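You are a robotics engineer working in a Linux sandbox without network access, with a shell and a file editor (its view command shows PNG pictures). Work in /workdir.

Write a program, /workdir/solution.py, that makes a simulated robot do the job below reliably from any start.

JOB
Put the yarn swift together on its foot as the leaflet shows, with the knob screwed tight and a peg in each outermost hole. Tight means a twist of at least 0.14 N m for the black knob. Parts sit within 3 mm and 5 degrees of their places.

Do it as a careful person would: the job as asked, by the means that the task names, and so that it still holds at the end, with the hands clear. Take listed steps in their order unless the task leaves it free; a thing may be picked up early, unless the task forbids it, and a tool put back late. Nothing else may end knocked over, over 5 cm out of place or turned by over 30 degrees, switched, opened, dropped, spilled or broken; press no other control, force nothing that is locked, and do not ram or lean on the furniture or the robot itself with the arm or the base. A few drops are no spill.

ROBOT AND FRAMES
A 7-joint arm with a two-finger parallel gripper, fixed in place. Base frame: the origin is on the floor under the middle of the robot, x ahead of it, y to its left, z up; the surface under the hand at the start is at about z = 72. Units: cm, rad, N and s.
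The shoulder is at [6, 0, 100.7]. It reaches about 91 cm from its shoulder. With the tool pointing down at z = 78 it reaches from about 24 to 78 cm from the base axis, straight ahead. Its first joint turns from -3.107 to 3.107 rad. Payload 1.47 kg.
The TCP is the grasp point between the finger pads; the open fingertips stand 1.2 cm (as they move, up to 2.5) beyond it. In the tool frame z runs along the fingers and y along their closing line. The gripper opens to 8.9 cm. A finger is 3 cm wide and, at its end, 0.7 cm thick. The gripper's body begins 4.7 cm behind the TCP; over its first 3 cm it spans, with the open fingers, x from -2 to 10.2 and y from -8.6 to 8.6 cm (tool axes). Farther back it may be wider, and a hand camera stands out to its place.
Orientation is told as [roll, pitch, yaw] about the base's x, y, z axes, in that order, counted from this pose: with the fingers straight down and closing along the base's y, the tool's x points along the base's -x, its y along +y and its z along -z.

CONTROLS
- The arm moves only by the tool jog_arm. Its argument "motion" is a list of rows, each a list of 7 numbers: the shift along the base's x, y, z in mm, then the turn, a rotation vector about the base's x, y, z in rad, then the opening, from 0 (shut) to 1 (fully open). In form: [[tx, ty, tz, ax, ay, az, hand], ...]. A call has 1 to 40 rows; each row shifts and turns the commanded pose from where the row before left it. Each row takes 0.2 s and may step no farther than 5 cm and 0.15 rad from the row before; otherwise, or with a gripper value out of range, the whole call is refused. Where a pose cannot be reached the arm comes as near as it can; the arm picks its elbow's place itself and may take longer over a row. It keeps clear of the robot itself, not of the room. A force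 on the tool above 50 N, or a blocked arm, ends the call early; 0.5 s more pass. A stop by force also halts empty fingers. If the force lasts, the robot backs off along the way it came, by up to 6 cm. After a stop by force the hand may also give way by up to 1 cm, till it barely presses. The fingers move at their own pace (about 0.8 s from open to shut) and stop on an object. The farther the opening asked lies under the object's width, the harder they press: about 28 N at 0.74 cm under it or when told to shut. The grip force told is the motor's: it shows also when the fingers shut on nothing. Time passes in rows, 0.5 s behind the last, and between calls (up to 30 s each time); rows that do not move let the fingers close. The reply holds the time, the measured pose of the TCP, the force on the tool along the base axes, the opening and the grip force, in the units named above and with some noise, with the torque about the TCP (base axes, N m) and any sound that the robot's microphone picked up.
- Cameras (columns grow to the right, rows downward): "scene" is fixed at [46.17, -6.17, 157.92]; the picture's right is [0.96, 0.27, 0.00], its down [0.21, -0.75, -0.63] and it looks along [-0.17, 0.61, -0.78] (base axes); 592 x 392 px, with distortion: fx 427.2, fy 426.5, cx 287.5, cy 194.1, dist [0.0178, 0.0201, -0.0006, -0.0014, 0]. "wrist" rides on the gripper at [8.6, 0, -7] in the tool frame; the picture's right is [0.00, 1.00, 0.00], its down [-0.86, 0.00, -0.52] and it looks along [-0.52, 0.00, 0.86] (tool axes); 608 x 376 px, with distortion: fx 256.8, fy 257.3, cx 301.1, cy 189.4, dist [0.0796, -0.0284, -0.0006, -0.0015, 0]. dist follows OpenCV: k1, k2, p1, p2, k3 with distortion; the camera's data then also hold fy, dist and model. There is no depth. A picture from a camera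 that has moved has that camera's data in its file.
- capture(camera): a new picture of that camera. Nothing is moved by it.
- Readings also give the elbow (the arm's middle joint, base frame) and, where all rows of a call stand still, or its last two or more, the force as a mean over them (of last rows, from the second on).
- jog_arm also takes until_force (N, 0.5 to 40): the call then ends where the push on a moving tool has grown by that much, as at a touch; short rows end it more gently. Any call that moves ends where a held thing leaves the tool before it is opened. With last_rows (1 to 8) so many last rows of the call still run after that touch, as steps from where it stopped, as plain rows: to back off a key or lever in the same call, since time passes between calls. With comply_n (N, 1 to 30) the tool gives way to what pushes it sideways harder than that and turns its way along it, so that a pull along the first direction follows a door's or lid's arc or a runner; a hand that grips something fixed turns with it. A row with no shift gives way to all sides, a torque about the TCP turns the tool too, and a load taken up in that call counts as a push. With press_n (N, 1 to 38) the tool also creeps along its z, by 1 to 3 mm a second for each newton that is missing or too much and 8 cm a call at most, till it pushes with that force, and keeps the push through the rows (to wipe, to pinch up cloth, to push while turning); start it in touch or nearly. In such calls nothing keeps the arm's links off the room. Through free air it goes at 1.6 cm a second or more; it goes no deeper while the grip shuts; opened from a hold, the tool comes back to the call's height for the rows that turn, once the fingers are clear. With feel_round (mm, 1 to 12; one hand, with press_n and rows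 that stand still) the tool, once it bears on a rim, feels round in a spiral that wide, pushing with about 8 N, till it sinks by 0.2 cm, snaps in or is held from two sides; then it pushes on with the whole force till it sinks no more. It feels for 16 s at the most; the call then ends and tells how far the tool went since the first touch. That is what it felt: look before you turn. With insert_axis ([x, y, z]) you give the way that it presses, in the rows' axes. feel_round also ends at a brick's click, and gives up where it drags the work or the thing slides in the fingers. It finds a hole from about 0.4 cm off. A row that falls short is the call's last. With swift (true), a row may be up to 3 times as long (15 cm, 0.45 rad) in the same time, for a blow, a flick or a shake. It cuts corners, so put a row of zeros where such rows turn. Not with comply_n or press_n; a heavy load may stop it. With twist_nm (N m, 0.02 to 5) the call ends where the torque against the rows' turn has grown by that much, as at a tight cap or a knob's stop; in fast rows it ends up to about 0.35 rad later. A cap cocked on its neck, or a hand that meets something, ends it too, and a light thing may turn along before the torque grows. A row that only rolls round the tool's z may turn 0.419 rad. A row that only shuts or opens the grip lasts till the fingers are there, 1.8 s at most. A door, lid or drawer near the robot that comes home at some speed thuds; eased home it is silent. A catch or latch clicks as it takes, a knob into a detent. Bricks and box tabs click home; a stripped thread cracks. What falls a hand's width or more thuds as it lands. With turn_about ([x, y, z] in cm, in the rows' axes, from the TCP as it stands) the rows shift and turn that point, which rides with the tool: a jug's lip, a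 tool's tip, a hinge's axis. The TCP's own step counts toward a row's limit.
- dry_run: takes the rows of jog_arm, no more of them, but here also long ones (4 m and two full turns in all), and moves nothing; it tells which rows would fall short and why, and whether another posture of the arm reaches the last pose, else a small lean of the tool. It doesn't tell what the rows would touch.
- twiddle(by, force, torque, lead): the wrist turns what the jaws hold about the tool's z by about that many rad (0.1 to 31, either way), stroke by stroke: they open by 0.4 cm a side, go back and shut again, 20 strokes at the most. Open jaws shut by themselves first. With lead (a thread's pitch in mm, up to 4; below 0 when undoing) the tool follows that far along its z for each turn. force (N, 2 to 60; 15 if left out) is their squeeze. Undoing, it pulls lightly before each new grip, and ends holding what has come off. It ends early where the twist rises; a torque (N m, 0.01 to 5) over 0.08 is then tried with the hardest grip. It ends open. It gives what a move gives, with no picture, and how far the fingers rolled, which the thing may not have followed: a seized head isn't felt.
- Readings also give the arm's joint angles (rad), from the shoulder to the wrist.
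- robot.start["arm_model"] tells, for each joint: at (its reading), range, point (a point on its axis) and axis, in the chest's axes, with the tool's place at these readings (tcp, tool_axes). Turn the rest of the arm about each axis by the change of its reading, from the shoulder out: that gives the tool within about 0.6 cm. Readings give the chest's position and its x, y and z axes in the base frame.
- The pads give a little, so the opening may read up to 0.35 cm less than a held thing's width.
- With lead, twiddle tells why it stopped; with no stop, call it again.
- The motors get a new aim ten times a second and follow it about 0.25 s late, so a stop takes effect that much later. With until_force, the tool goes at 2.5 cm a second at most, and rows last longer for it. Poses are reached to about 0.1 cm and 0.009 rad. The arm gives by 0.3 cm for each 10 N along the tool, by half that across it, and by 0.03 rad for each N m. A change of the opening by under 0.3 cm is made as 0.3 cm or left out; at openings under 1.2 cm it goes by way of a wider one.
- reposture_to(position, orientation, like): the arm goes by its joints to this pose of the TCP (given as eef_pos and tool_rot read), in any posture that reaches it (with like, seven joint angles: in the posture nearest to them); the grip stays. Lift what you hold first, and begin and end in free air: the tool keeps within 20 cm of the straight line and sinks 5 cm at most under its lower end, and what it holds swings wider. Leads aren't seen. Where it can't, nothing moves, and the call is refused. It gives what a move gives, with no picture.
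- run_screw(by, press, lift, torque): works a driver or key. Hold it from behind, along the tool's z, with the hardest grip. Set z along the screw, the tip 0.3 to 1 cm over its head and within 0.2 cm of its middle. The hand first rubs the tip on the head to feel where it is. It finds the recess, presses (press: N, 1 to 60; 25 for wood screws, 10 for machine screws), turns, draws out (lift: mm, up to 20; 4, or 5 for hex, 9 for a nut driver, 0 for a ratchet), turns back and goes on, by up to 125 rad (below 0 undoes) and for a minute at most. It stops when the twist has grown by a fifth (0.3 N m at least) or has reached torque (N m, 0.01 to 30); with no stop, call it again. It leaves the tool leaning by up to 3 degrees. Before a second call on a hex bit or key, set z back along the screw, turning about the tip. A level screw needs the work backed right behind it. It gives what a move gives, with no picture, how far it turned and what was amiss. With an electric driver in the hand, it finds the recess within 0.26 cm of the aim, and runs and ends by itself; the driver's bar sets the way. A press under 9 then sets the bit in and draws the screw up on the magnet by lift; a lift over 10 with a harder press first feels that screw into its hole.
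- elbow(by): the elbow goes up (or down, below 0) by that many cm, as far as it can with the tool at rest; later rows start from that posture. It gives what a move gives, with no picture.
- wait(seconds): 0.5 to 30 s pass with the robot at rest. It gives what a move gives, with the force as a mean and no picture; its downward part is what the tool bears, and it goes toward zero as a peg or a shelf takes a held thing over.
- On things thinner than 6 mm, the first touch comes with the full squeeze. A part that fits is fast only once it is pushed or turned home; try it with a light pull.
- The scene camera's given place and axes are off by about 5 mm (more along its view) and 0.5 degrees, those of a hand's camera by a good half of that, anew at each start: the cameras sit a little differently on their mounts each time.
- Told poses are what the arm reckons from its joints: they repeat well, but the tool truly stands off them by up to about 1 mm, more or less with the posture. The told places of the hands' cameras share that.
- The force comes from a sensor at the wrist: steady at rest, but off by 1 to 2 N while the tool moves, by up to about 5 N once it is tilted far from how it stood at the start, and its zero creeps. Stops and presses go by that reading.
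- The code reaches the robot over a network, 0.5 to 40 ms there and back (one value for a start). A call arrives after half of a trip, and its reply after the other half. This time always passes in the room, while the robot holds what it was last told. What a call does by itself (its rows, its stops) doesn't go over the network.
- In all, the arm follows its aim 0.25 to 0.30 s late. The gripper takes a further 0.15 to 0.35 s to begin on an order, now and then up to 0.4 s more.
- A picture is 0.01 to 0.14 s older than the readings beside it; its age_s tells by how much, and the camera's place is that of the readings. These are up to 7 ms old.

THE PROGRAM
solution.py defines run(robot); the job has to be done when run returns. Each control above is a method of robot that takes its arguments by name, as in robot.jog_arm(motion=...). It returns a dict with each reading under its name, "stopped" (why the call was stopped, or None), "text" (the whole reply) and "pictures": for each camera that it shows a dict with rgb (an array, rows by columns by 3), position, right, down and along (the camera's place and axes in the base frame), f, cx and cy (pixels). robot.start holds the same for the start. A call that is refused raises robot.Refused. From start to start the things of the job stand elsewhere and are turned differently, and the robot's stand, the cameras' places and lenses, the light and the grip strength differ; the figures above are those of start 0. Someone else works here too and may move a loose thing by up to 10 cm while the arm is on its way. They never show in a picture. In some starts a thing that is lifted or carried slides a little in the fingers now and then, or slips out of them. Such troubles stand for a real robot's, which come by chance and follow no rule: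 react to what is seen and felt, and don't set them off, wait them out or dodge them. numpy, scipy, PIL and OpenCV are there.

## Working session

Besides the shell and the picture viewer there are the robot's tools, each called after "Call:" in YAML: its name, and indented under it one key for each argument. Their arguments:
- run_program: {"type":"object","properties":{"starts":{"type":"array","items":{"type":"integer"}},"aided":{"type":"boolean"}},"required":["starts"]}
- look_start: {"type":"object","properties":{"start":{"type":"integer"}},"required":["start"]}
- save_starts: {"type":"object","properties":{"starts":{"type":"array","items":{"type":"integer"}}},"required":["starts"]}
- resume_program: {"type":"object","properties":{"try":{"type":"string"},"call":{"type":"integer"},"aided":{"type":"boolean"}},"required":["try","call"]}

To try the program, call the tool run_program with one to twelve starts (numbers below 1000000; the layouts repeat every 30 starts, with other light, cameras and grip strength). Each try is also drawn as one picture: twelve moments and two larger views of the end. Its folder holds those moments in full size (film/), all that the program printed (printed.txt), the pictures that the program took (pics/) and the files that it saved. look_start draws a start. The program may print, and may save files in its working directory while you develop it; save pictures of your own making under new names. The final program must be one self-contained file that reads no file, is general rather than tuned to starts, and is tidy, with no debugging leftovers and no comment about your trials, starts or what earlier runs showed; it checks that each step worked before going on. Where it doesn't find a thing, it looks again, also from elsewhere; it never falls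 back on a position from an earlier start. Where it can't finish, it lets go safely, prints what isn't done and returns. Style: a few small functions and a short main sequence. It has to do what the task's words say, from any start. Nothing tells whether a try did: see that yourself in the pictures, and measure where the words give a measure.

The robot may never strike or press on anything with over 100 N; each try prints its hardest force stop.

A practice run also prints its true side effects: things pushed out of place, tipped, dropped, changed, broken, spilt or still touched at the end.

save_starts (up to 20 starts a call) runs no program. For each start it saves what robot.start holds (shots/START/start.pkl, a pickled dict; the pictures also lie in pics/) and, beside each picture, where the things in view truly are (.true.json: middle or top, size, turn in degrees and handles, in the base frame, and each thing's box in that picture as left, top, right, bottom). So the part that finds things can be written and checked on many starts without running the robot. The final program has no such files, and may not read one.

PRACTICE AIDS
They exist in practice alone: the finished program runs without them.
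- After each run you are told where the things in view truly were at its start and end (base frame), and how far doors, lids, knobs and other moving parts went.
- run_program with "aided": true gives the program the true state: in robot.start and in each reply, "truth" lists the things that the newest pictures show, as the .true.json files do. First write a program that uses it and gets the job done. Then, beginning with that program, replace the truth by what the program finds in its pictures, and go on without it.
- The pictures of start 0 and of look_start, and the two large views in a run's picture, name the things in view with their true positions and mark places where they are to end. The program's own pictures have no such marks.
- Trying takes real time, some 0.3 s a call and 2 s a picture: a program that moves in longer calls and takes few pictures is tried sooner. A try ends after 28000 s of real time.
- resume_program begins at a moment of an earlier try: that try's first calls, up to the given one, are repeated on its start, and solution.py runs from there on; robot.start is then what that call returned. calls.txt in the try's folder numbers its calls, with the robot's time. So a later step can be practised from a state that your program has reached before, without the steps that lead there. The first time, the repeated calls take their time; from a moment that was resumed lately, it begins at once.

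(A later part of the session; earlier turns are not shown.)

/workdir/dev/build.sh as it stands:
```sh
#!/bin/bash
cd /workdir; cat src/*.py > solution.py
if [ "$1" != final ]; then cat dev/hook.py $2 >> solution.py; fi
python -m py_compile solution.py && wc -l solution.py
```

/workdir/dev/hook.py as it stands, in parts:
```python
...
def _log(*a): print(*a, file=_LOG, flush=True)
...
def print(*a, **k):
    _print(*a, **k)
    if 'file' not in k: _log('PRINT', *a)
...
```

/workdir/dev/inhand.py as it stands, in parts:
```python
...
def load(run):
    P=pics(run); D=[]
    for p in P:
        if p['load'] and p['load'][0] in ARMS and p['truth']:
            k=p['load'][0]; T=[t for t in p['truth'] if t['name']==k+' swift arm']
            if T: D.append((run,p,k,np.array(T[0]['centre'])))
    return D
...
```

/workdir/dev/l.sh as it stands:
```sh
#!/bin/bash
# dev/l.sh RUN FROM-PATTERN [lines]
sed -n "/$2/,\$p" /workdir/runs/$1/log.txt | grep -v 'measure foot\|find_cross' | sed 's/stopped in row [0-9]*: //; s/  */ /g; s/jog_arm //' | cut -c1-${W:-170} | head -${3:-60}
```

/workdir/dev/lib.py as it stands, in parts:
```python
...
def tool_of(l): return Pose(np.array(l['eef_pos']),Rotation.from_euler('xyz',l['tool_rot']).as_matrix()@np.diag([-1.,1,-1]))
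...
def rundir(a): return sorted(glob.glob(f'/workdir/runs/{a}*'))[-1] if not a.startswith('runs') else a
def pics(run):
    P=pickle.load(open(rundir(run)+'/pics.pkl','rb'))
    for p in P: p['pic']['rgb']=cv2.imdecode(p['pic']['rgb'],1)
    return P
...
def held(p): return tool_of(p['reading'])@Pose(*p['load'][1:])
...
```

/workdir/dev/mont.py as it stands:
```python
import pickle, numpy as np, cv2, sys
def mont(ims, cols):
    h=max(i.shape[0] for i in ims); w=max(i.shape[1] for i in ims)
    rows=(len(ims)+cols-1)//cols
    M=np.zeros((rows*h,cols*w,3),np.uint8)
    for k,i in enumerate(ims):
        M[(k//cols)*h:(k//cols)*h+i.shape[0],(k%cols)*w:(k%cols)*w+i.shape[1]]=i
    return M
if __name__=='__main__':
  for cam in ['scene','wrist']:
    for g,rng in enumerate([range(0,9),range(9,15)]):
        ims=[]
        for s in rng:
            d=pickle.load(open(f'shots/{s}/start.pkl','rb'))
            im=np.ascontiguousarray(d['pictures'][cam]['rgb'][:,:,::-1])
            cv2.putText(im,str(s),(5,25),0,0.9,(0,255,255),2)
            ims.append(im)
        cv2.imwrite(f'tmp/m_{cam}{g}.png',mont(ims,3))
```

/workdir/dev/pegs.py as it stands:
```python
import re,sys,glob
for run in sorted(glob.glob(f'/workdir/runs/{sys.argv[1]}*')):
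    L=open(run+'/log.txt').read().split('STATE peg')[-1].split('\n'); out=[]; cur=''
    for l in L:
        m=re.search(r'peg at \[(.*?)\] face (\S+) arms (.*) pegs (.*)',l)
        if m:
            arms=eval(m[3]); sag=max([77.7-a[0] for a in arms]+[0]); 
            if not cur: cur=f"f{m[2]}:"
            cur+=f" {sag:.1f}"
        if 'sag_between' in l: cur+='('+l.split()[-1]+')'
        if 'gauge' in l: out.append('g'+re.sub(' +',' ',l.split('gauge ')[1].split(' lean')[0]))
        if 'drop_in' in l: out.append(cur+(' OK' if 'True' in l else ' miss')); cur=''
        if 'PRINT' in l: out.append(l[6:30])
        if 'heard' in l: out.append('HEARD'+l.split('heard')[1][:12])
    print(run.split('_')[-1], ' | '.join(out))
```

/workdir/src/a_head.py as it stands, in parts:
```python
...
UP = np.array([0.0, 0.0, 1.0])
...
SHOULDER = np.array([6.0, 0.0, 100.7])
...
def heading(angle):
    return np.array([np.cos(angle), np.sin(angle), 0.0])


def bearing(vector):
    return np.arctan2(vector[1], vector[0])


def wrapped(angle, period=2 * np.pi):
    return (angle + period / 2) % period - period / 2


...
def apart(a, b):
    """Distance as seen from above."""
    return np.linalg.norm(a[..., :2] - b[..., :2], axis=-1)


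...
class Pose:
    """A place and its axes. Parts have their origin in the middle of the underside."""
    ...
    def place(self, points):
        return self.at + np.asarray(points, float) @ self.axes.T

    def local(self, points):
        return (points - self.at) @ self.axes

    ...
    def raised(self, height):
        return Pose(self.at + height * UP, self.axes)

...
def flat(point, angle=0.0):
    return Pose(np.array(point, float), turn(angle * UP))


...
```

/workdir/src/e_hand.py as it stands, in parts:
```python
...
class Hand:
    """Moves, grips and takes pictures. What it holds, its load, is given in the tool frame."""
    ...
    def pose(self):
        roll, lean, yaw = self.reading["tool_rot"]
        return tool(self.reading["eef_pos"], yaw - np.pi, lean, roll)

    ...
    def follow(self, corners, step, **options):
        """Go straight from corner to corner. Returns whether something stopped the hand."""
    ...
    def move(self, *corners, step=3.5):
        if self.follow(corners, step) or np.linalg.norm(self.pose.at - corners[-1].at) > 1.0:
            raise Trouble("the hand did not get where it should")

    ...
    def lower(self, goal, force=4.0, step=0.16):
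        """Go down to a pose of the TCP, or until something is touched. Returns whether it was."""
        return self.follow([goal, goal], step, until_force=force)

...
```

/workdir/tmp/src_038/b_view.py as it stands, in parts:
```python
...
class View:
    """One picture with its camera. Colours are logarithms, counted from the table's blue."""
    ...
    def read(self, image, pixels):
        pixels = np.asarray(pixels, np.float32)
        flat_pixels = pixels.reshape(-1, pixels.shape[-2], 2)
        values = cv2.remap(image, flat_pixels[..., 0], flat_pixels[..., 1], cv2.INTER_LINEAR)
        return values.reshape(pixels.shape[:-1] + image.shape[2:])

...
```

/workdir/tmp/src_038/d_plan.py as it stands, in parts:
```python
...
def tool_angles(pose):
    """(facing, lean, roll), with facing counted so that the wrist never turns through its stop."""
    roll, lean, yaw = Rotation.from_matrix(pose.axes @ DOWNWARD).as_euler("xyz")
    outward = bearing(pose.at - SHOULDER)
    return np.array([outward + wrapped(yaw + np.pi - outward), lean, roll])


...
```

```bash
cd /workdir
python dev/pegs.py 040 | cut -c1-330; grep -H "heard" runs/040_*/log.txt | sed 's/  */ /g' | cut -c1-220
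```

```text
start38 the peg has slid in the  | f-50: 0.0 0.0(0.02) 0.0(0.02) OK | the peg has slid in the  | f100: 0.0 0.0(-0.04) 0.0(0.01) OK | HEARD: thud']   | f-140: 0.0 0.4(-0.29) 0.0(-0.29) OK | Not done: peg (not found
start41 f10: 0.0 0.0(-0.04) 0.0(-0.03) OK | the peg has slid in the  | HEARD: thud']   | f-170: 0.0 0.2(-0.29) 0.0(-0.29) OK | Not done: peg (not found
start60 f-30: 0.0 0.0(0.04) 0.0(0.07) OK | f120: 0.0 0.0(-0.02) 0.0(-0.06) OK | f40: 0.0 0.0(0.05) 0.0(0.07) OK | HEARD: thud']   | f-120: 0.1 0.2(-0.30) 0.0(-0.30) OK | Not done: peg (not found
start62 f-40: 0.0 0.0(0.02) 0.0(0.03) OK | f110: 0.0 0.0(0.00) 0.0(0.01) OK | the peg has slid in the  | f-130: 0.0 0.3(0.27) miss | f-130: 0.0 0.0(-0.01) 0.0(-0.03) OK | f30: 0.0 0.0(-0.01) 0.0(-0.03) OK | The swift is put togethe
start65 f-40: 0.0 0.0(0.07) 0.0(0.15) OK | f120: 0.0 0.0(0.04) 0.0(0.04) OK | f-119: 0.0 0.0(0.01) 0.0(0.04) OK | f30: 0.0 0.0(-0.03) 0.0(0.02) OK | The swift is put togethe
start67 f20: 0.0 0.0(-0.06) 0.0(-0.02) OK | f-150: 0.0 0.0(-0.03) 0.0(-0.01) OK | the peg has slid in the  | f-50: 0.0 0.0(0.03) 0.0(-0.01) OK | f90: 0.0 0.0(0.02) 0.0(0.06) OK | The swift is put togethe
start69 f-30: 0.0 0.0(-0.02) 0.0(-0.02) OK | f130: 0.0 0.0(0.04) 0.0(0.05) OK | f-110: 0.0 0.0(0.02) 0.0(0.02) OK | f40: 0.0 0.0(0.00) 0.0(0.02) OK | The swift is put togethe
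start70 f-50: 0.0 0.0(0.10) 0.0(0.00) OK | f100: 0.0 0.0(-0.04) 0.0(0.03) OK | f-140: 0.0 0.4(0.34) miss | f-140: 0.0 0.0(0.05) 0.0(0.02) OK | f20: 0.0 0.0(-0.11) 0.0(-0.01) OK | The swift is put togethe
start72 the pale is not where it | the pale is not where it | the pale is not where it | the pale is not where it | the pale is not where it | the pale is not where it | the pale is not where it | the pale is not where it | Not done: pale, knob, pe
start74 f0: 0.0 0.0(0.10) 0.0(0.07) OK | f-170: 0.0 0.0(0.08) 0.0(0.09) OK | f-70: 0.0 0.0(0.01) 0.0(0.05) OK | f81: 0.0 0.0(0.01) 0.0(0.10) OK | The swift is put togethe
runs/040_start38/log.txt: [257] jog_arm t=721.7 [26.57, 37.73, 88.79] F [0.2, 0.4, -0.1] w 1.72 ['heard: thud'] 
runs/040_start41/log.txt: [269] jog_arm t=715.0 [23.33, 32.25, 88.82] F [-0.1, -0.2, 0.1] w 1.73 ['heard: thud'] 
runs/040_start60/log.txt: [257] jog_arm t=713.8 [15.1, 43.61, 88.74] F [0.4, 0.3, -0.4] w 1.68 ['heard: thud'] 
```

```bash
cd /workdir && dev/l.sh 040_start72 '^STATE pale' 16 | cut -c1-170; grep "sight pale" runs/040_start72/log.txt | head -4
```

```text
STATE pale 75
pick pale
 [77] pic 23 [21.22, 78.78, 85.16] [0.002, 0.601, -2.448]
 [79] pic 24 [31.09, 71.95, 85.16] [-0.005, 0.599, -2.443]
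 measure pale [31.18 81.25 72. ] ang -139.9 tilt 0.0 moved [1.38 1.21 0. ] share 0.60 views 2 | err [1.58 1.25 0. ] truetilt 0
PRINT the pale is not where it was; looking again
survey pale
 [82] pic 25 [21.01, 59.32, 105.95] [0.0, -0.002, -0.796]
 [84] pic 26 [37.1, 51.35, 105.96] [0.002, 0.122, -2.372]
 [86] pic 27 [48.33, 32.71, 106.06] [-0.002, -0.003, 2.344]
 measure cross [37.95 47.74 77.7 ] ang 97.4 tilt 0.0 moved [ 0.07 -0.01 0. ] share 0.42 views 3 | err [0.05 0.04 0. ] truetilt 0
 measure pale [37.94 47.67 77.97] ang -172.7 tilt 0.4 moved [-0.01 -0.07 0.27] share 0.09 views 3 | err [ 8.33 -32.34 5.97] truetilt 0
 is_seated False pale
 sight pale [29.81 80.04 72. ] [0.21 0.04 0. ] ;
 sight knob [49.01 34.4 72.4 ] [ 0.01 -0. 0. ] ;
 sight peg [54.31 40.15 72.5 ] [ 0.11 -0.05 0. ] ; [56.41 36.96 72.5 ] [ 0.01 -0.14 0. ] ; [59.59 39.05 72.5 ] [ 0.09 -0.15 0. ] ; [57.5 42.26 72.5 ] [ 0.1 -0.04 0. ] ;
    sight pale [29.8  80.03 72.  ]  [0.2  0.03 0.  ] ;
    sight pale [29.82 80.01 72.  ]  [0.22 0.01 0.  ] ;
    sight pale [29.8  80.04 72.  ]  [0.2  0.04 0.  ] ;
    sight pale [29.81 80.04 72.  ]  [0.21 0.04 0.  ] ;
```

```bash
cd /workdir && for r in 38 41 60; do echo "== $r"; grep -B14 -A6 "heard" runs/040_start$r/log.txt | grep -v "measure foot" | sed 's/  */ /g' | cut -c1-190; done
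```

```text
== 38
insert
 [251] pic 76 [25.89, 36.57, 92.16] [0.0, 0.103, -2.037]
 measure peg [25.79 36.45 81.91] ang -116.7 tilt 1.2 moved [-0.11 -0.15 -0.1 ] share 0.83 views 1 | err [-0.06 -0.05 -0.09] truetilt 0
 measure peg [25.83 36.52 82.01] ang -116.7 tilt 0.3 moved [-0.07 -0.08 0. ] share 0.92 views 1 | err [-0.06 -0.06 0.01] truetilt 0
 measure cross [41.35 44.07 77.7 ] ang 23.1 tilt 0.0 moved [ 0.01 -0.05 0. ] share 0.70 views 1 | err [-0.05 -0.13 0. ] truetilt 0
 centred_on_hole [26.49 37.72 78. ] shift [0.04 0. 0. ] False
 sight_hole [26.49 37.72 78. ] shift [0.04 0. 0. ]
 [254] pic 77 [26.56, 37.78, 90.09] [0.0, 0.103, -2.037]
 peg at [0.01 0.01 1.94] face -140 arms [[77.7, 79.5], [77.7, 79.5]] pegs [(84.9, 0), (83.0, 0), (83.0, 0)]
 measure peg [26.59 37.82 79.98] ang -116.7 tilt 0.4 moved [0.01 0.01 0.04] share 1.00 views 1 | err [-0.04 0.01 0.08] truetilt 0
 [255] jog_arm t=719.5 [26.56, 37.71, 89.01] F [0.1, 0.5, -0.2] w 1.72 
 [256] pic 78 [26.56, 37.71, 89.01] [0.0, 0.103, -2.037]
 peg at [ 0.01 -0.06 0.86] face -140 arms [[77.7, 79.5], [77.3, 80.0]] pegs [(83.9, 7), (74.0, 82), (73.6, 79)]
 sag_between -0.29
 [257] jog_arm t=721.7 [26.57, 37.73, 88.79] F [0.2, 0.4, -0.1] w 1.72 ['heard: thud'] 
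 [258] pic 79 [26.57, 37.73, 88.79] [0.0, 0.103, -2.037]
 peg at [ 0.02 -0.04 0.64] face -140 arms [[77.7, 79.5], [77.7, 79.5]] pegs [(83.7, 7), (0.9, 90), (72.9, 90)]
 sag_between -0.29
 [259] jog_arm t=724.5 [26.58, 37.73, 88.4] F [0.3, 0.5, 0.2] w 1.72 
 drop_in True
 let_go peg [26.52 37.68 78.25] F [0.3, 0.5, 0.2]
== 41
insert
 [261] pic 65 [22.75, 31.27, 92.09] [0.0, 0.0, -2.141]
 measure peg [22.77 31.16 81.9 ] ang -122.7 tilt 0.7 moved [ 0.02 -0.12 -0.04] share 0.85 views 1 | err [-0.03 -0.08 -0.1 ] truetilt 0
 measure peg [22.79 31.19 81.94] ang -122.7 tilt 0.6 moved [ 0.03 -0.09 -0. ] share 0.88 views 1 | err [-0.01 -0.05 -0.06] truetilt 0
 measure cross [34.37 44.19 77.7 ] ang 47.4 tilt 0.0 moved [0.09 0.03 0. ] share 0.95 views 1 | err [-0.03 -0.01 0. ] truetilt 0
 centred_on_hole [23.38 32.28 78. ] shift [-0.02 0.01 0. ] False
 sight_hole [23.38 32.28 78. ] shift [-0.02 0.01 0. ]
 [266] pic 66 [23.32, 32.27, 90.05] [-0.002, 0.009, -2.142]
 peg at [ 0.01 -0. 1.9 ] face -170 arms [[77.7, 79.5], [77.7, 79.5]] pegs [(84.9, 1), (83.0, 0)]
 measure peg [23.37 32.2 79.89] ang -122.7 tilt 0.6 moved [ 0.01 -0.17 -0.01] share 0.86 views 1 | err [-0.05 -0.05 -0.01] truetilt 1
 [267] jog_arm t=712.4 [23.33, 32.27, 89.17] F [-0.2, -0.1, 0.3] w 1.73 
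 [268] pic 67 [23.33, 32.27, 89.17] [-0.002, 0.009, -2.142]
 peg at [ 0.02 -0. 1.02] face -170 arms [[77.5, 79.7], [77.7, 79.5]] pegs [(84.1, 4)]
 sag_between -0.29
 [269] jog_arm t=715.0 [23.33, 32.25, 88.82] F [-0.1, -0.2, 0.1] w 1.73 ['heard: thud'] 
 [270] pic 68 [23.33, 32.25, 88.82] [-0.002, 0.009, -2.142]
 peg at [ 0.02 -0.02 0.67] face -170 arms [[77.7, 79.5], [77.7, 79.5]] pegs [(83.8, 4), (72.9, 90)]
 sag_between -0.29
 [271] jog_arm t=717.8 [23.35, 32.28, 88.3] F [-0.2, -0.1, 0.3] w 1.73 
 drop_in True
 let_go peg [23.42 32.29 78.15] F [-0.2, -0.1, 0.3]
== 60
insert
 [249] pic 77 [14.78, 42.41, 92.1] [-0.003, 0.0, -1.831]
 measure peg [14.6 42.3 81.98] ang -104.9 tilt 1.1 moved [-0.13 -0.06 -0.03] share 0.96 views 1 | err [-0.01 -0.06 -0.02] truetilt 1
 measure peg [14.61 42.32 82.01] ang -104.9 tilt 1.1 moved [-0.13 -0.04 -0. ] share 0.96 views 1 | err [-0.01 -0.03 0.01] truetilt 1
 measure cross [30.76 47.71 77.7 ] ang 15.0 tilt 0.0 moved [ 0.07 -0. 0. ] share 0.65 views 1 | err [-0.04 -0.09 0. ] truetilt 0
 centred_on_hole [15.1 43.54 78. ] shift [-0.01 0.01 0. ] False
 sight_hole [15.1 43.54 78. ] shift [-0.01 0.01 0. ]
 [254] pic 78 [15.12, 43.59, 90.04] [0.012, 0.01, -1.831]
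 peg at [0.02 0.02 1.95] face -120 arms [[77.6, 79.6], [77.7, 79.5]] pegs [(83.0, 0), (83.0, 0), (82.9, 0), (85.0, 1)]
 measure peg [15.14 43.62 79.96] ang -104.9 tilt 0.4 moved [-0.11 0.02 0.01] share 0.95 views 1 | err [-0.08 -0.01 -0.04] truetilt 1
 [255] jog_arm t=711.5 [15.09, 43.6, 89.06] F [0.7, 0.0, -0.4] w 1.68 
 [256] pic 79 [15.09, 43.6, 89.06] [0.01, 0.016, -1.832]
 peg at [-0.01 0.1 0.97] face -120 arms [[77.7, 79.5], [77.5, 79.7]] pegs [(83.0, 4), (77.3, 105), (72.9, 90), (84.0, 7)]
 sag_between -0.30
 [257] jog_arm t=713.8 [15.1, 43.61, 88.74] F [0.4, 0.3, -0.4] w 1.68 ['heard: thud'] 
 [258] pic 80 [15.1, 43.61, 88.74] [0.01, 0.016, -1.832]
 peg at [-0. 0.11 0.65] face -120 arms [[77.7, 79.5], [77.7, 79.5]] pegs [(72.9, 90), (72.9, 90), (72.9, 90), (83.7, 9)]
 sag_between -0.30
 [259] jog_arm t=716.5 [15.08, 43.62, 88.31] F [0.7, -0.4, -0.2] w 1.68 
 drop_in True
 let_go peg [15.08 43.65 78.22] F [0.7, -0.4, -0.2]
```

```bash
cd /workdir
cat > tmp/x.py <<'EOF'

def show(robot, tag):
    r = robot.capture(camera='wrist'); T = [t for t in r['truth'] if 'yaw' in t]
    print(tag, robot.last['clock'], robot.last['eef_pos'], robot.last['contact_force'], robot.last['gripper_width'], [(t['foot_top_z'], round(t['yaw'],1)) for t in T if 'arm' in t['name']], [(t['centre'], t['tilt']) for t in T if t['name'] == 'swift peg' and t['centre'][2] != 77.5])
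def _run(robot):
    hand = Hand(robot); hand.reading = robot.wait(seconds=6); hand.opening = 0.0
    show(robot, 'start')
    hand.lower(hand.pose.raised(-0.95), force=2.5, step=0.08)
    show(robot, 'low')
    robot.wait(seconds=1); show(robot, 'later')
EOF
dev/build.sh dev tmp/x.py; grep -n "pegs \[" runs/035_start39/log.txt | sed 's/  */ /g' | cut -c1-170 | tail -8; grep "measure \(dark\|pale\|washer\|knob\).*views 1" runs/040_start60/log.txt | sed 's/  */ /g' | cut -c1-130 | sed -n 1,40p | awk 'NR%3==1'
```

```text
1350 solution.py
398: peg at [ 0.02 -0.06 0.91] face 40 arms [[77.7, 79.5], [77.0, 80.3]] pegs [(83.9, 3), (72.9, 90), (72.9, 90), (72.9, 90)]
414: peg at [0.04 0.01 1.91] face 41 arms [[77.7, 79.5], [77.7, 79.5]] pegs [(84.9, 2), (72.9, 90), (72.9, 90), (72.9, 90)]
417: peg at [ 0.01 -0.01 1.04] face 41 arms [[77.7, 79.5], [77.2, 80.1]] pegs [(84.0, 2), (72.9, 90), (72.9, 90), (72.9, 90)]
433: peg at [-0.01 0.02 1.81] face 40 arms [[77.7, 79.5], [77.7, 79.5]] pegs [(84.8, 2), (72.9, 90), (72.9, 90), (72.9, 90)]
436: peg at [-0.04 0.02 1.01] face 40 arms [[77.7, 79.5], [77.5, 79.8]] pegs [(84.0, 2), (72.9, 90), (72.9, 90), (72.9, 90)]
452: peg at [-0.06 -0.05 1.89] face 39 arms [[77.7, 79.5], [77.7, 79.5]] pegs [(84.8, 4), (72.9, 90), (72.9, 90), (72.9, 90)]
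455: peg at [-0.06 -0.01 0.96] face 39 arms [[77.7, 79.5], [77.7, 79.5]] pegs [(83.9, 4), (72.9, 90), (72.9, 90), (72.9, 90)]
459: peg at [-0.04 0.01 0.64] face 39 arms [[77.7, 79.5], [77.7, 79.5]] pegs [(83.6, 4), (72.9, 90), (72.9, 90), (72.9, 90)]
 measure washer [39.39 27.54 73.2 ] ang 0.0 tilt 0.0 moved [-0.03 -0. 0.01] share 1.00 views 1 | err [-0.11 -0.06 0.05] truetilt 0
 measure washer [30.69 47.76 82.29] ang -119.9 tilt 0.2 moved [-0.03 -0.05 0.04] share 1.00 views 1 | err [-0.11 -0.14 0.04] truet
 measure dark [23.43 58.93 72. ] ang -107.5 tilt 0.0 moved [-0.03 -0.02 0. ] share 0.95 views 1 | err [-0.07 -0.07 0. ] truetilt 0
 measure dark [30.29 47.64 81.84] ang -165.1 tilt 1.2 moved [ 0.07 0.03 -0.05] share 0.45 views 1 | err [-0.43 -0.16 -0.06] trueti
 measure dark [30.62 47.73 81.86] ang -165.1 tilt 1.2 moved [-0.08 -0.01 -0.04] share 0.53 views 1 | err [-0.09 -0.07 -0.04] truet
 measure pale [30.6 48.16 82.01] ang -75.5 tilt 0.4 moved [-0.02 -0.01 0.05] share 0.72 views 1 | err [-0.3 0.46 0.01] truetilt 0
 measure pale [30.98 46.73 81.98] ang -75.4 tilt 0.6 moved [-0.03 0. 0.01] share 0.60 views 1 | err [ 0.08 -0.98 -0.02] truetilt 0
 measure knob [24.06 33.61 72. ] ang 0.0 tilt 0.0 moved [-0.05 -0. 0. ] share 0.86 views 1 | err [-0.04 -0.09 0. ] truetilt 0
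```

Call:
resume_program:
  try: "040_start41"
  call: 266
  aided: true

```text
start 41: the program ran to its end; ended at 720 s after 6 calls; force stops 0; side effects: sw peg3 on the floor; sw peg2 is still touched; picture: runs/041_start41/film.png
truly, at the start (base frame, cm): brass washer middle [39.2, 28.6, 73.4], turned -46.0 degrees; dark swift arm middle [21.6, 65.2, 72.9], turned -46.0 degrees; pale swift arm middle [18.8, 71.3, 72.9], turned -47.0 degrees; swift peg middle [52.8, 38.9, 77.5], turned -46.0 degrees; swift peg middle [50.1, 41.6, 77.5], turned -46.0 degrees; swift peg middle [50.0, 36.3, 77.5], turned -46.0 degrees; swift peg middle [47.4, 39.0, 77.5], turned -46.0 degrees; black knob middle [27.8, 58.4, 73.0], turned -156.0 degrees; peg board middle [42.5, 31.7, 73.0], turned -46.0 degrees
truly, at the end (base frame, cm): dark swift arm middle [34.3, 44.2, 78.6], turned -24.0 degrees; pale swift arm middle [34.3, 44.2, 78.6], turned 67.0 degrees; swift peg middle [52.8, 38.9, 77.5], turned -46.0 degrees; swift peg middle [50.1, 41.6, 77.5], turned -46.0 degrees; swift peg middle [23.5, 32.2, 84.2], turned -24.0 degrees; swift peg middle [-36.3, 21.3, 7.4], turned 93.0 degrees; black knob middle [34.3, 44.2, 80.6], turned -164.0 degrees; peg board middle [42.5, 31.7, 73.0], turned -46.0 degrees; leaflet middle [57.1, 59.2, 85.3], turned -45.0 degrees
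start 715.1 [23.31, 32.29, 90.08] [0.4, 0.0, 0.1] 1.73 [([77.7, 79.5], -43.0), ([77.7, 79.5], 47.0)] [([23.4, 32.3, 84.9], 1), ([45.4, 56.1, 83.0], 0)]
low 718.9 [23.33, 32.26, 89.14] [0.1, -0.1, 0.4] 1.73 [([77.3, 80.0], -40.0), ([77.7, 79.6], 49.0)] [([23.5, 32.2, 84.1], 2), ([44.7, 56.6, 83.5], 1)]
later 720.5 [23.33, 32.26, 89.14] [-0.1, 0.0, 0.1] 1.73 [([77.7, 79.5], -24.0), ([77.7, 79.5], 67.0)] [([23.5, 32.2, 84.2], 2), ([-35.4, 21.5, 8.2], 77)]
```

```bash
cd /workdir && cat > tmp/x.py <<'EOF'

def show(robot, tag):
    r = robot.capture(camera='wrist'); T = [t for t in r['truth'] if 'yaw' in t]
    _log(tag, robot.last['clock'], robot.last['eef_pos'], robot.last['contact_force'], robot.last['gripper_width'], [(t['foot_top_z'], round(t['yaw'],1)) for t in T if 'arm' in t['name']], [(t['centre'], t['tilt']) for t in T if t['name'] == 'swift peg' and t['centre'][2] != 77.5])
def _run(robot):
    hand = Hand(robot); hand.reading = robot.wait(seconds=1); hand.opening = 0.0
    show(robot, 'S')
    p = hand.pose
    for d in np.r_[0.3, np.arange(0.42, 1.5, 0.06)]:
        hand.follow([p.raised(-d)] * 2, 0.08); show(robot, f'S {d:.2f}')
EOF
dev/build.sh dev tmp/x.py
```

```text
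1350 solution.py
```

Call:
resume_program:
  try: "040_start41"
  call: 266
  aided: true

```text
start 41: the program ran to its end; ended at 745 s after 42 calls; force stops 0; side effects: sw peg2 is still touched; picture: runs/042_start41/film.png
truly, at the start (base frame, cm): brass washer middle [39.2, 28.6, 73.4], turned -46.0 degrees; dark swift arm middle [21.6, 65.2, 72.9], turned -46.0 degrees; pale swift arm middle [18.8, 71.3, 72.9], turned -47.0 degrees; swift peg middle [52.8, 38.9, 77.5], turned -46.0 degrees; swift peg middle [50.1, 41.6, 77.5], turned -46.0 degrees; swift peg middle [50.0, 36.3, 77.5], turned -46.0 degrees; swift peg middle [47.4, 39.0, 77.5], turned -46.0 degrees; black knob middle [27.8, 58.4, 73.0], turned -156.0 degrees; peg board middle [42.5, 31.7, 73.0], turned -46.0 degrees
truly, at the end (base frame, cm): dark swift arm middle [34.4, 44.2, 78.6], turned -43.0 degrees; pale swift arm middle [34.4, 44.2, 78.6], turned 48.0 degrees; swift peg middle [52.8, 38.9, 77.5], turned -46.0 degrees; swift peg middle [50.1, 41.6, 77.5], turned -46.0 degrees; swift peg middle [23.4, 32.3, 83.5], turned -24.0 degrees; swift peg middle [45.4, 56.1, 83.0], turned 12.0 degrees; black knob middle [34.3, 44.2, 80.6], turned -164.0 degrees; peg board middle [42.5, 31.7, 73.0], turned -46.0 degrees; leaflet middle [57.1, 59.2, 85.3], turned -45.0 degrees
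```

```bash
cd /workdir && grep "^S\|heard" runs/042_start41/log.txt
```

```text
S 710.1 [23.32, 32.25, 90.08] [0.1, 0.0, 0.4] 1.73 [([77.7, 79.5], -43.0), ([77.7, 79.5], 47.0)] [([23.4, 32.3, 84.9], 1), ([45.4, 56.1, 83.0], 0)]
S 0.30 712.3 [23.32, 32.28, 89.74] [0.1, -0.1, 0.1] 1.73 [([77.7, 79.5], -43.0), ([77.7, 79.5], 47.0)] [([23.4, 32.3, 84.6], 1), ([45.4, 56.1, 83.0], 0)]
S 0.42 714.1 [23.32, 32.28, 89.73] [0.1, -0.2, 0.2] 1.73 [([77.7, 79.5], -43.0), ([77.7, 79.5], 47.0)] [([23.4, 32.3, 84.6], 1), ([45.4, 56.1, 83.0], 0)]
S 0.48 715.9 [23.32, 32.18, 89.53] [-0.1, -0.2, 0.3] 1.73 [([77.7, 79.5], -43.0), ([77.7, 79.5], 47.0)] [([23.4, 32.2, 84.4], 1), ([45.4, 56.1, 83.0], 0)]
S 0.54 717.5 [23.32, 32.28, 89.53] [0.0, -0.2, 0.2] 1.73 [([77.7, 79.5], -43.0), ([77.7, 79.5], 47.0)] [([23.4, 32.3, 84.4], 1), ([45.4, 56.1, 83.0], 0)]
S 0.60 719.1 [23.32, 32.28, 89.53] [0.0, -0.1, 0.0] 1.73 [([77.7, 79.5], -43.0), ([77.7, 79.5], 47.0)] [([23.4, 32.3, 84.4], 1), ([45.4, 56.1, 83.0], 0)]
S 0.66 720.9 [23.3, 32.18, 89.44] [-0.2, 0.1, 0.2] 1.73 [([77.7, 79.5], -43.0), ([77.7, 79.5], 47.0)] [([23.4, 32.2, 84.3], 1), ([45.4, 56.1, 83.0], 0)]
S 0.72 722.6 [23.33, 32.27, 89.33] [-0.2, -0.4, 0.1] 1.73 [([77.7, 79.5], -43.0), ([77.7, 79.5], 48.0)] [([23.4, 32.3, 84.2], 0), ([45.4, 56.1, 83.0], 0)]
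S 0.78 724.2 [23.33, 32.27, 89.33] [-0.2, -0.1, 0.3] 1.73 [([77.7, 79.5], -43.0), ([77.7, 79.5], 48.0)] [([23.4, 32.3, 84.2], 0), ([45.4, 56.1, 83.0], 0)]
S 0.84 726.0 [23.33, 32.25, 89.24] [-0.2, -0.1, 0.2] 1.73 [([77.7, 79.5], -43.0), ([77.7, 79.5], 48.0)] [([23.4, 32.3, 84.1], 0), ([45.4, 56.1, 83.0], 0)]
S 0.90 727.6 [23.34, 32.27, 89.12] [-0.4, 0.0, 0.3] 1.73 [([77.7, 79.5], -43.0), ([77.7, 79.5], 48.0)] [([23.4, 32.3, 84.0], 0), ([45.4, 56.1, 83.0], 0)]
S 0.96 729.2 [23.29, 32.17, 89.13] [0.0, -0.4, 0.4] 1.73 [([77.7, 79.5], -43.0), ([77.7, 79.5], 48.0)] [([23.4, 32.2, 84.0], 0), ([45.4, 56.1, 83.0], 0)]
S 1.02 731.0 [23.33, 32.28, 89.11] [0.0, -0.4, 0.3] 1.73 [([77.7, 79.5], -43.0), ([77.7, 79.5], 48.0)] [([23.4, 32.3, 84.0], 0), ([45.4, 56.1, 83.0], 0)]
S 1.08 732.8 [23.34, 32.26, 89.03] [0.1, -0.3, 0.3] 1.73 [([77.7, 79.5], -43.0), ([77.7, 79.5], 48.0)] [([23.4, 32.3, 83.9], 0), ([45.4, 56.1, 83.0], 0)]
S 1.14 734.6 [23.32, 32.26, 88.91] [0.3, -0.4, 0.5] 1.73 [([77.7, 79.5], -43.0), ([77.7, 79.5], 48.0)] [([23.4, 32.3, 83.8], 0), ([45.4, 56.1, 83.0], 0)]
S 1.20 736.2 [23.33, 32.26, 88.9] [0.1, -0.3, 0.3] 1.73 [([77.7, 79.5], -43.0), ([77.7, 79.5], 48.0)] [([23.4, 32.3, 83.8], 0), ([45.4, 56.1, 83.0], 0)]
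S 1.26 737.9 [23.34, 32.25, 88.84] [0.1, 0.0, 0.3] 1.73 [([77.7, 79.5], -43.0), ([77.7, 79.5], 48.0)] [([23.4, 32.3, 83.7], 0), ([45.4, 56.1, 83.0], 0)]
S 1.32 739.7 [23.3, 32.18, 88.73] [0.1, -0.1, 0.1] 1.73 [([77.6, 79.6], -43.0), ([77.7, 79.5], 48.0)] [([23.4, 32.2, 83.6], 0), ([45.4, 56.1, 82.9], 0)]
S 1.38 741.3 [23.33, 32.26, 88.72] [-0.2, -0.2, -0.1] 1.73 [([77.7, 79.5], -43.0), ([77.7, 79.5], 48.0)] [([23.4, 32.3, 83.6], 0), ([45.4, 56.1, 83.0], 0)]
S 1.44 743.1 [23.33, 32.25, 88.6] [0.0, -0.2, 0.3] 1.73 [([77.7, 79.5], -43.0), ([77.7, 79.5], 48.0)] [([23.4, 32.3, 83.5], 0), ([45.4, 56.1, 83.0], 0)]
S 1.50 744.7 [23.33, 32.25, 88.6] [-0.1, 0.2, 0.1] 1.73 [([77.7, 79.5], -43.0), ([77.7, 79.5], 48.0)] [([23.4, 32.3, 83.5], 0), ([45.4, 56.1, 83.0], 0)]
```

```bash
cd /workdir && cat > tmp/kick.py <<'EOF'

def state(robot):
    r = robot.capture(camera='wrist'); T = [t for t in r['truth'] if 'yaw' in t]
    A = [t for t in T if 'arm' in t['name']]; at = np.array(robot.last['eef_pos'])
    G = sorted([t for t in T if t['name'] == 'swift peg' and t['centre'][2] != 77.5], key=lambda t: apart(np.array(t['centre']), at))
    return f"sag {max(77.7 - t['foot_top_z'][0] for t in A):.1f} yaw {A[0]['yaw']:.0f} held {G[0]['centre']} {G[0]['tilt']} others {[(t['centre'][2], t['tilt']) for t in G[1:]]}", G
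def cycle(robot, hand, top, rad, off, step=0.08, force=2.5, depth=0.95):
    goal = Pose(top.at + flat(0 * UP, rad).place([*off, 0]), top.axes)
    for _ in range(6):
        nearer = Pose(hand.pose.at + (goal.at - hand.pose.at) * [0.5, 0.5, 0.9], hand.pose.axes)
        hand.move(nearer.raised(0.3), nearer, step=0.2)
        if apart(goal.at, hand.pose.at) < 0.03: break
    a = flat(top.at, rad).local(hand.pose.at)
    hand.follow([hand.pose.raised(-depth)] * 2, step, **({'until_force': force} if force else {}))
    b = flat(top.at, rad).local(hand.pose.at); f = robot.last['contact_force']
    s, G = state(robot); robot.wait(seconds=0.5)
    hand.move(hand.pose.raised(depth), step=0.1); s2, G2 = state(robot)
    _log('S', off, step, a[:2], b, f, s, '| UP', s2); return len(G2) > 1 and all(abs(t['centre'][2] - 83) < .3 for t in G2[1:])
def begin(robot):
    hand = Hand(robot); hand.reading = robot.wait(seconds=1); hand.opening = 0.0; return hand, hand.pose
EOF
cat tmp/kick.py > tmp/x.py; cat >> tmp/x.py <<'EOF'
def _run(robot):
    hand, top = begin(robot); rad = bearing(top.at - np.array([34.35, 44.2, 0]))
    for off in [(0.1, 0), (0.1, 0), (0.05, 0), (0.05, 0), (-0.05, 0), (-0.05, 0), (-0.1, 0), (-0.1, 0), (0, 0), (0, 0), (0, 0), (0, 0)]:
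        if not cycle(robot, hand, top, rad, off): break
EOF
dev/build.sh dev tmp/x.py
```

```text
1364 solution.py
```

Call:
resume_program:
  try: "040_start41"
  call: 266
  aided: true

```text
start 41: the program ran to its end; ended at 788 s after 47 calls; force stops 0; side effects: sw peg2 is still touched; picture: runs/043_start41/film.png
truly, at the start (base frame, cm): brass washer middle [39.2, 28.6, 73.4], turned -46.0 degrees; dark swift arm middle [21.6, 65.2, 72.9], turned -46.0 degrees; pale swift arm middle [18.8, 71.3, 72.9], turned -47.0 degrees; swift peg middle [52.8, 38.9, 77.5], turned -46.0 degrees; swift peg middle [50.1, 41.6, 77.5], turned -46.0 degrees; swift peg middle [50.0, 36.3, 77.5], turned -46.0 degrees; swift peg middle [47.4, 39.0, 77.5], turned -46.0 degrees; black knob middle [27.8, 58.4, 73.0], turned -156.0 degrees; peg board middle [42.5, 31.7, 73.0], turned -46.0 degrees
truly, at the end (base frame, cm): dark swift arm middle [34.3, 44.1, 78.6], turned -43.0 degrees; pale swift arm middle [34.3, 44.1, 78.6], turned 47.0 degrees; swift peg middle [52.8, 38.9, 77.5], turned -46.0 degrees; swift peg middle [50.1, 41.6, 77.5], turned -46.0 degrees; swift peg middle [23.3, 32.3, 84.9], turned -24.0 degrees; swift peg middle [44.4, 56.0, 83.5], turned -17.0 degrees; black knob middle [34.3, 44.2, 80.6], turned -164.0 degrees; peg board middle [42.5, 31.7, 73.0], turned -46.0 degrees; leaflet middle [57.1, 59.2, 85.3], turned -45.0 degrees
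```

```bash
cd /workdir && grep "^S\|heard" runs/043_start41/log.txt | sed 's/  */ /g'
```

```text
S (0.1, 0) 0.08 [ 0.07 -0. ] [ 0.02 -0.01 -0.93] [-0.2, -0.3, 0.3] sag 0.0 yaw -43 held [23.4, 32.3, 84.0] 1 others [(83.0, 0)] | UP sag 0.0 yaw -43 held [23.3, 32.3, 84.9] 1 others [(83.0, 0)]
S (0.1, 0) 0.08 [0.09 0. ] [ 0.09 0.04 -0.95] [0.0, 0.0, 0.5] sag 0.0 yaw -43 held [23.3, 32.2, 84.0] 1 others [(83.0, 0)] | UP sag 0.0 yaw -43 held [23.3, 32.3, 84.9] 1 others [(83.0, 0)]
S (0.05, 0) 0.08 [0.05 0.02] [ 0.04 0.01 -0.86] [0.0, -0.2, 0.4] sag 0.0 yaw -43 held [23.4, 32.3, 84.1] 1 others [(83.0, 0)] | UP sag 0.0 yaw -43 held [23.3, 32.2, 85.0] 1 others [(83.0, 0)]
S (0.05, 0) 0.08 [0.05 0.01] [ 0.04 -0. -0.95] [-0.2, -0.1, 0.2] sag 0.0 yaw -43 held [23.3, 32.3, 84.0] 1 others [(83.0, 0)] | UP sag 0.0 yaw -43 held [23.3, 32.3, 84.9] 1 others [(83.0, 0)]
S (-0.05, 0) 0.08 [-0.04 -0.01] [ 0. 0.01 -0.93] [0.1, 0.3, 0.4] sag 0.0 yaw -43 held [23.4, 32.3, 84.0] 0 others [(83.0, 0)] | UP sag 0.0 yaw -43 held [23.4, 32.3, 84.9] 1 others [(83.0, 0)]
S (-0.05, 0) 0.08 [-0.04 -0.01] [-0.01 0. -0.99] [-0.2, -0.1, 0.5] sag 0.0 yaw -43 held [23.3, 32.3, 84.0] 0 others [(83.5, 12)] | UP sag 0.0 yaw -43 held [23.3, 32.3, 84.9] 0 others [(83.5, 12)]
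```

```bash
cd /workdir
cat > dev/aim.py <<'EOF'
exec(open('/workdir/dev/lib.py').read())
import re
def insertions(run):
    P=pics(run); log=open(rundir(run)+'/log.txt').read().split('\n'); out=[]; last=None; cur=None
    for l in log:
        m=re.search(r'\] pic (\d+)',l)
        if m: last=int(m.group(1))
        m=re.search(r'measure cross \[(.*?)\]',l)
        if m: hub=np.array(m.group(1).split(),float)
        m=re.search(r'sight_hole \[(.*?)\]',l)
        if m: cur=dict(run=run,sight=P[last],goal=np.array(m.group(1).split(),float),hub=hub,stages=[],sags=[])
        if 'peg at' in l and cur: cur['stages'].append(P[last])
        m=re.search(r'sag_between (\S+)',l)
        if m and cur: cur['sags'].append(float(m.group(1)))
        m=re.search(r'drop_in (\w+)',l)
        if m and cur: cur['ok']=m.group(1)=='True'; cur['after']=P[last+1:last+4]; out.append(cur); cur=None
    return out
if __name__=='__main__':
    D=[d for a in sys.argv[1:] for r in sorted(glob.glob(f'/workdir/runs/{a}_*')) if os.path.exists(r+'/pics.pkl') for d in insertions('runs/'+r.split('/')[-1])] if (os:=__import__('os')) else 0
    pickle.dump(D,open('tmp/ins.pkl','wb')); print(len(D))
EOF
python dev/aim.py 037 039 040 && cat > tmp/v.py <<'EOF'
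exec(open('/workdir/dev/lib.py').read())
D=pickle.load(open('tmp/ins.pkl','rb')); R=[]
def pegs(p): return [t for t in p['truth'] if t['name']=='swift peg']
for d in D:
    p=d['stages'][0]; h=held(p); rad=heading(bearing(d['goal']-d['hub']))
    t=min(pegs(p),key=lambda t:np.linalg.norm(h.place([0,0,5])-t['centre']))
    tip=np.array(t['centre'])-5*h.axes[:,2]
    hubs=[np.array(t['centre']) for q in [p] for t in q['truth'] if 'arm' in t['name'] or 'knob' in t['name']]
    hub=np.mean(hubs,0)
    S=[np.array(t['centre']) for q in d['after'] for t in pegs(q) if apart(np.array(t['centre']),d['goal'])<1.2 and t['centre'][2]==83.0]
    e1=apart(tip,hub)-16.2; e2=apart(tip,hub)-apart(S[0],hub) if S else np.nan
    face=wrapped(tool_angles(tool_of(p['reading']))[0]-bearing(rad)); rob=wrapped(bearing(d['goal']-SHOULDER)-bearing(rad))
    bad=(not d['ok']) or min(d['sags'])<-.2
    R.append((face,rob,e1,e2,bad,(h.at-d['goal'])@rad,apart(d['goal'],hub)-16.2,(h.at-tip)@rad,tool_angles(tool_of(p['reading']))[1]))
R=np.array(R,float)
for n,j in (('tip-hub-16.2',2),('tip-seated',3),('goal-hub-16.2',6),('est tip-true tip',7)):
    m=np.isfinite(R[:,j]); A=np.c_[np.ones(len(R)),np.cos(R[:,0]),np.sin(R[:,0])][m]; c=np.linalg.lstsq(A,R[m,j],rcond=None)[0]; print(n,m.sum(),np.round(c*100,1),'sd',round(np.std(R[m,j]-A@c),3))
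print('bad:'); print(np.c_[np.degrees(R[:,:2]),R[:,2:]][R[:,4]>0])
for lo in range(-180,180,45):
    m=(np.degrees(R[:,0])>=lo)&(np.degrees(R[:,0])<lo+45); print(lo,m.sum(),int(R[m,4].sum()),np.nanmean(R[m][:,[2,3,5,6,7]],0) if m.any() else '')
EOF
python tmp/v.py
```

```text
94
tip-hub-16.2 94 [0.1 2.9 0.4] sd 0.043
tip-seated 81 [-0.9 -0.9 -0.3] sd 0.04
goal-hub-16.2 94 [ 0.5  1.  -1.1] sd 0.055
est tip-true tip 94 [ 0.5 -1.5 -1.2] sd 0.062
bad:
[[-129.89 -134.5    -0.07     nan    1.     -0.02    0.01    0.07    0.2 ]
 [-129.83 -134.41   -0.03     nan    1.     -0.05   -0.     -0.02    0.21]
 [ -39.65  -37.36   -0.06     nan    1.     -0.06   -0.03   -0.04    0.6 ]
 [ -39.67  -37.17   -0.02     nan    1.      0.01   -0.03   -0.      0.61]
 [ -39.69  -37.19    0.18     nan    1.      0.15   -0.02   -0.06    0.6 ]
 [  10.25    5.11    0.08     nan    1.      0.02    0.02   -0.04    0.2 ]
 [-119.57 -117.31   -0.05     nan    1.      0.      0.15    0.19    0.  ]
 [   9.72    5.21    0.01     nan    1.      0.02    0.12    0.13    0.11]
 [-139.85 -141.65   -0.1      nan    1.     -0.02    0.01    0.1     0.1 ]
 [-170.03 -165.6    -0.02   -0.03    1.     -0.01    0.01    0.02    0.01]
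 [-119.82 -116.72   -0.05     nan    1.     -0.02    0.06    0.09    0.01]
 [-130.11 -134.89   -0.01     nan    1.      0.02   -0.01    0.02    0.21]
 [-139.59 -143.67   -0.03     nan    1.     -0.02    0.08    0.1     0.1 ]]
-180 13 3 [-0.03 -0.02 -0.01 -0.01  0.01]
-135 14 5 [-0.02 -0.    0.    0.02  0.04]
-90 11 0 [ 0.01  0.   -0.    0.01  0.  ]
-45 13 3 [ 0.04  0.    0.    0.   -0.03]
0 23 2 [ 0.02 -0.04  0.01  0.02  0.  ]
45 4 0 [ 0.01  0.   -0.02  0.02 -0.01]
90 16 0 [-0.    0.    0.01 -0.01 -0.  ]
135 0 0 
```

```bash
cd /workdir && cat > tmp/kick.py <<'EOF'

def state(robot):
    r = robot.capture(camera='wrist'); T = [t for t in r['truth'] if 'yaw' in t]
    A = [t for t in T if 'arm' in t['name']]; at = np.array(robot.last['eef_pos'])
    G = sorted([t for t in T if t['name'] == 'swift peg' and t['centre'][2] != 77.5], key=lambda t: apart(np.array(t['centre']), at))
    return f"sag {max(77.7 - t['foot_top_z'][0] for t in A):.1f} yaw {A[0]['yaw']:.0f} held {G[0]['tilt']} {[(t['centre'][2], t['tilt'], round(t['yaw'])) for t in G[1:]]}", G, View(r['pictures']['wrist'])
def cycle(robot, hand, top, rad, off, step=0.08, force=2.5, depth=0.95):
    goal = Pose(top.at + flat(0 * UP, rad).place([*off, 0]), top.axes)
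    for _ in range(8):
        nearer = Pose(hand.pose.at + (goal.at - hand.pose.at) * [0.5, 0.5, 0.9], hand.pose.axes)
        hand.move(nearer.raised(0.3), nearer, step=0.2)
        if apart(goal.at, hand.pose.at) < 0.025: break
    a = flat(top.at, rad).local(hand.pose.at)
    hand.follow([hand.pose.raised(-depth)] * 2, step, **({'until_force': force} if force else {}))
    b = flat(top.at, rad).local(hand.pose.at)
    s, G, _ = state(robot)
    hand.move(hand.pose.raised(depth), step=0.1); s2, G2, _ = state(robot)
    _log('S', a[:2], b, s, '| UP', s2[8:] if s2[8:] != s[8:] else '='); return len(G2) > 1 and all(abs(t['centre'][2] - 83) < .3 for t in G2[1:])
def begin(robot):
    hand = Hand(robot); hand.reading = robot.wait(seconds=1); hand.opening = 0.0; return hand, hand.pose
EOF
cat tmp/kick.py > tmp/x.py; cat >> tmp/x.py <<'EOF'
def _run(robot):
    hand, top = begin(robot); rad = bearing(top.at - np.array([34.35, 44.2, 0]))
    for r in (0.06, 0.1, 0.14, 0.18, 0.22, 0.03, 0, -0.03):
        for t in (0, 0.1, 0, -0.1):
            if not cycle(robot, hand, top, rad, (r, t)): return
EOF
dev/build.sh dev tmp/x.py
```

```text
1365 solution.py
```

Call:
resume_program:
  try: "040_start41"
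  call: 266
  aided: true

```text
start 41: the program ran to its end; ended at 1219 s after 278 calls; force stops 0; side effects: sw peg2 is still touched; picture: runs/044_start41/film.png
truly, at the start (base frame, cm): brass washer middle [39.2, 28.6, 73.4], turned -46.0 degrees; dark swift arm middle [21.6, 65.2, 72.9], turned -46.0 degrees; pale swift arm middle [18.8, 71.3, 72.9], turned -47.0 degrees; swift peg middle [52.8, 38.9, 77.5], turned -46.0 degrees; swift peg middle [50.1, 41.6, 77.5], turned -46.0 degrees; swift peg middle [50.0, 36.3, 77.5], turned -46.0 degrees; swift peg middle [47.4, 39.0, 77.5], turned -46.0 degrees; black knob middle [27.8, 58.4, 73.0], turned -156.0 degrees; peg board middle [42.5, 31.7, 73.0], turned -46.0 degrees
truly, at the end (base frame, cm): dark swift arm middle [34.3, 44.2, 78.6], turned -43.0 degrees; pale swift arm middle [34.3, 44.2, 78.6], turned 48.0 degrees; swift peg middle [52.8, 38.9, 77.5], turned -46.0 degrees; swift peg middle [50.1, 41.6, 77.5], turned -46.0 degrees; swift peg middle [23.4, 32.4, 84.9], turned -24.0 degrees; swift peg middle [45.3, 56.1, 83.0], turned 12.0 degrees; black knob middle [34.3, 44.2, 80.6], turned -164.0 degrees; peg board middle [42.5, 31.7, 73.0], turned -46.0 degrees; leaflet middle [57.1, 59.2, 85.3], turned -45.0 degrees
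```

```bash
cd /workdir && grep "^S\|heard" runs/044_start41/log.txt | sed 's/  */ /g'
```

```text
S [0.04 0.01] [ 0.06 0.05 -1. ] sag 0.0 yaw -43 held 1 [(83.0, 0, 12)] | UP yaw -43 held 0 [(83.0, 0, 12)]
S [0.04 0.09] [ 0.01 0.09 -0.99] sag 0.0 yaw -42 held 0 [(83.0, 0, 12)] | UP yaw -42 held 1 [(83.0, 0, 12)]
S [0.05 0.02] [ 0.09 0.02 -0.92] sag 0.0 yaw -42 held 1 [(83.0, 0, 12)] | UP =
S [ 0.06 -0.12] [ 0.08 -0.13 -0.97] sag 0.6 yaw -42 held 1 [(83.6, 2, 12)] | UP yaw -42 held 1 [(83.0, 0, 12)]
S [ 0.1 -0. ] [ 0.12 0.07 -0.97] sag 0.0 yaw -42 held 1 [(83.0, 0, 12)] | UP =
S [0.15 0.03] [ 0.14 0.04 -1.03] sag 0.0 yaw -42 held 1 [(83.0, 0, 12)] | UP =
S [ 0.08 -0.02] [ 0.11 -0.01 -0.91] sag 0.0 yaw -42 held 1 [(83.0, 0, 12)] | UP =
S [ 0.11 -0.1 ] [ 0.12 -0.07 -1. ] sag 0.0 yaw -43 held 1 [(83.0, 0, 11)] | UP =
S [ 0.13 -0.01] [ 0.15 0.06 -0.93] sag 0.0 yaw -43 held 1 [(83.0, 0, 12)] | UP yaw -42 held 1 [(83.0, 0, 12)]
S [0.12 0.09] [ 0.17 0.12 -0.95] sag 0.0 yaw -42 held 1 [(83.0, 0, 12)] | UP =
S [0.16 0.01] [ 0.14 0.02 -0.93] sag 0.0 yaw -42 held 1 [(83.0, 0, 12)] | UP =
S [ 0.12 -0.1 ] [ 0.15 -0.06 -0.94] sag 0.0 yaw -43 held 1 [(83.0, 0, 11)] | UP =
S [ 0.23 -0.02] [ 0.17 -0.05 -0.94] sag 0.0 yaw -43 held 1 [(83.0, 0, 11)] | UP =
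S [0.17 0.09] [ 0.19 0.07 -0.96] sag 0.0 yaw -42 held 1 [(83.0, 0, 12)] | UP =
S [ 0.2 -0.01] [ 0.16 -0.01 -0.92] sag 0.0 yaw -42 held 1 [(83.0, 0, 12)] | UP =
S [ 0.19 -0.12] [ 0.19 -0.1 -0.95] sag 0.0 yaw -43 held 1 [(83.0, 0, 11)] | UP =
S [0.21 0.02] [ 0.21 -0.02 -0.99] sag 0.0 yaw -43 held 1 [(83.0, 0, 11)] | UP yaw -43 held 1 [(83.0, 0, 12)]
S [0.22 0.09] [ 0.26 0.02 -0.95] sag 0.0 yaw -42 held 1 [(83.0, 0, 12)] | UP =
S [ 0.27 -0.01] [ 0.26 -0.05 -0.9 ] sag 0.0 yaw -43 held 1 [(83.0, 0, 12)] | UP =
S [ 0.23 -0.09] [ 0.24 -0.07 -0.97] sag 0.0 yaw -43 held 1 [(83.0, 0, 11)] | UP =
S [ 0.04 -0.02] [-0.02 -0.03 -0.95] sag 0.6 yaw -43 held 1 [(83.6, 2, 12)] | UP yaw -43 held 1 [(83.0, 0, 11)]
S [0.05 0.08] [ 0.03 0.08 -0.92] sag 0.6 yaw -43 held 1 [(83.6, 2, 11)] | UP yaw -43 held 1 [(83.0, 0, 11)]
S [ 0.04 -0.03] [ 0.04 -0.04 -0.95] sag 0.6 yaw -43 held 1 [(83.6, 2, 11)] | UP yaw -43 held 1 [(83.0, 0, 12)]
S [ 0.02 -0.09] [ 0.02 -0.11 -0.97] sag 0.6 yaw -43 held 1 [(83.6, 2, 12)] | UP yaw -43 held 1 [(83.0, 0, 12)]
S [-0.01 0.01] [-0.01 -0.01 -1.01] sag 0.7 yaw -43 held 1 [(83.7, 2, 12)] | UP yaw -43 held 1 [(83.0, 0, 12)]
S [-0. 0.11] [-0.02 0.13 -0.91] sag 0.5 yaw -43 held 1 [(83.6, 2, 12)] | UP yaw -43 held 1 [(83.0, 0, 12)]
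S [-0. -0.01] [ 0.01 -0.01 -0.95] sag 0.6 yaw -42 held 1 [(83.6, 2, 12)] | UP yaw -42 held 1 [(83.0, 0, 12)]
S [ 0. -0.08] [-0.06 -0.05 -0.95] sag 0.6 yaw -42 held 1 [(83.6, 2, 12)] | UP yaw -42 held 1 [(83.0, 0, 12)]
S [-0.09 0.05] [-0.05 -0.02 -0.95] sag 0.6 yaw -43 held 1 [(83.6, 2, 12)] | UP yaw -42 held 1 [(83.0, 0, 12)]
S [-0.02 0.12] [-0.03 0.14 -0.98] sag 0.6 yaw -42 held 1 [(83.6, 2, 12)] | UP yaw -42 held 2 [(83.0, 0, 12)]
S [-0.04 0.02] [-0.04 0.03 -0.93] sag 0.6 yaw -42 held 1 [(83.6, 2, 12)] | UP yaw -43 held 1 [(83.0, 0, 12)]
S [-0.01 -0.09] [-0.05 -0.07 -1.03] sag 0.7 yaw -42 held 1 [(83.7, 2, 12)] | UP yaw -43 held 2 [(83.0, 0, 12)]
```

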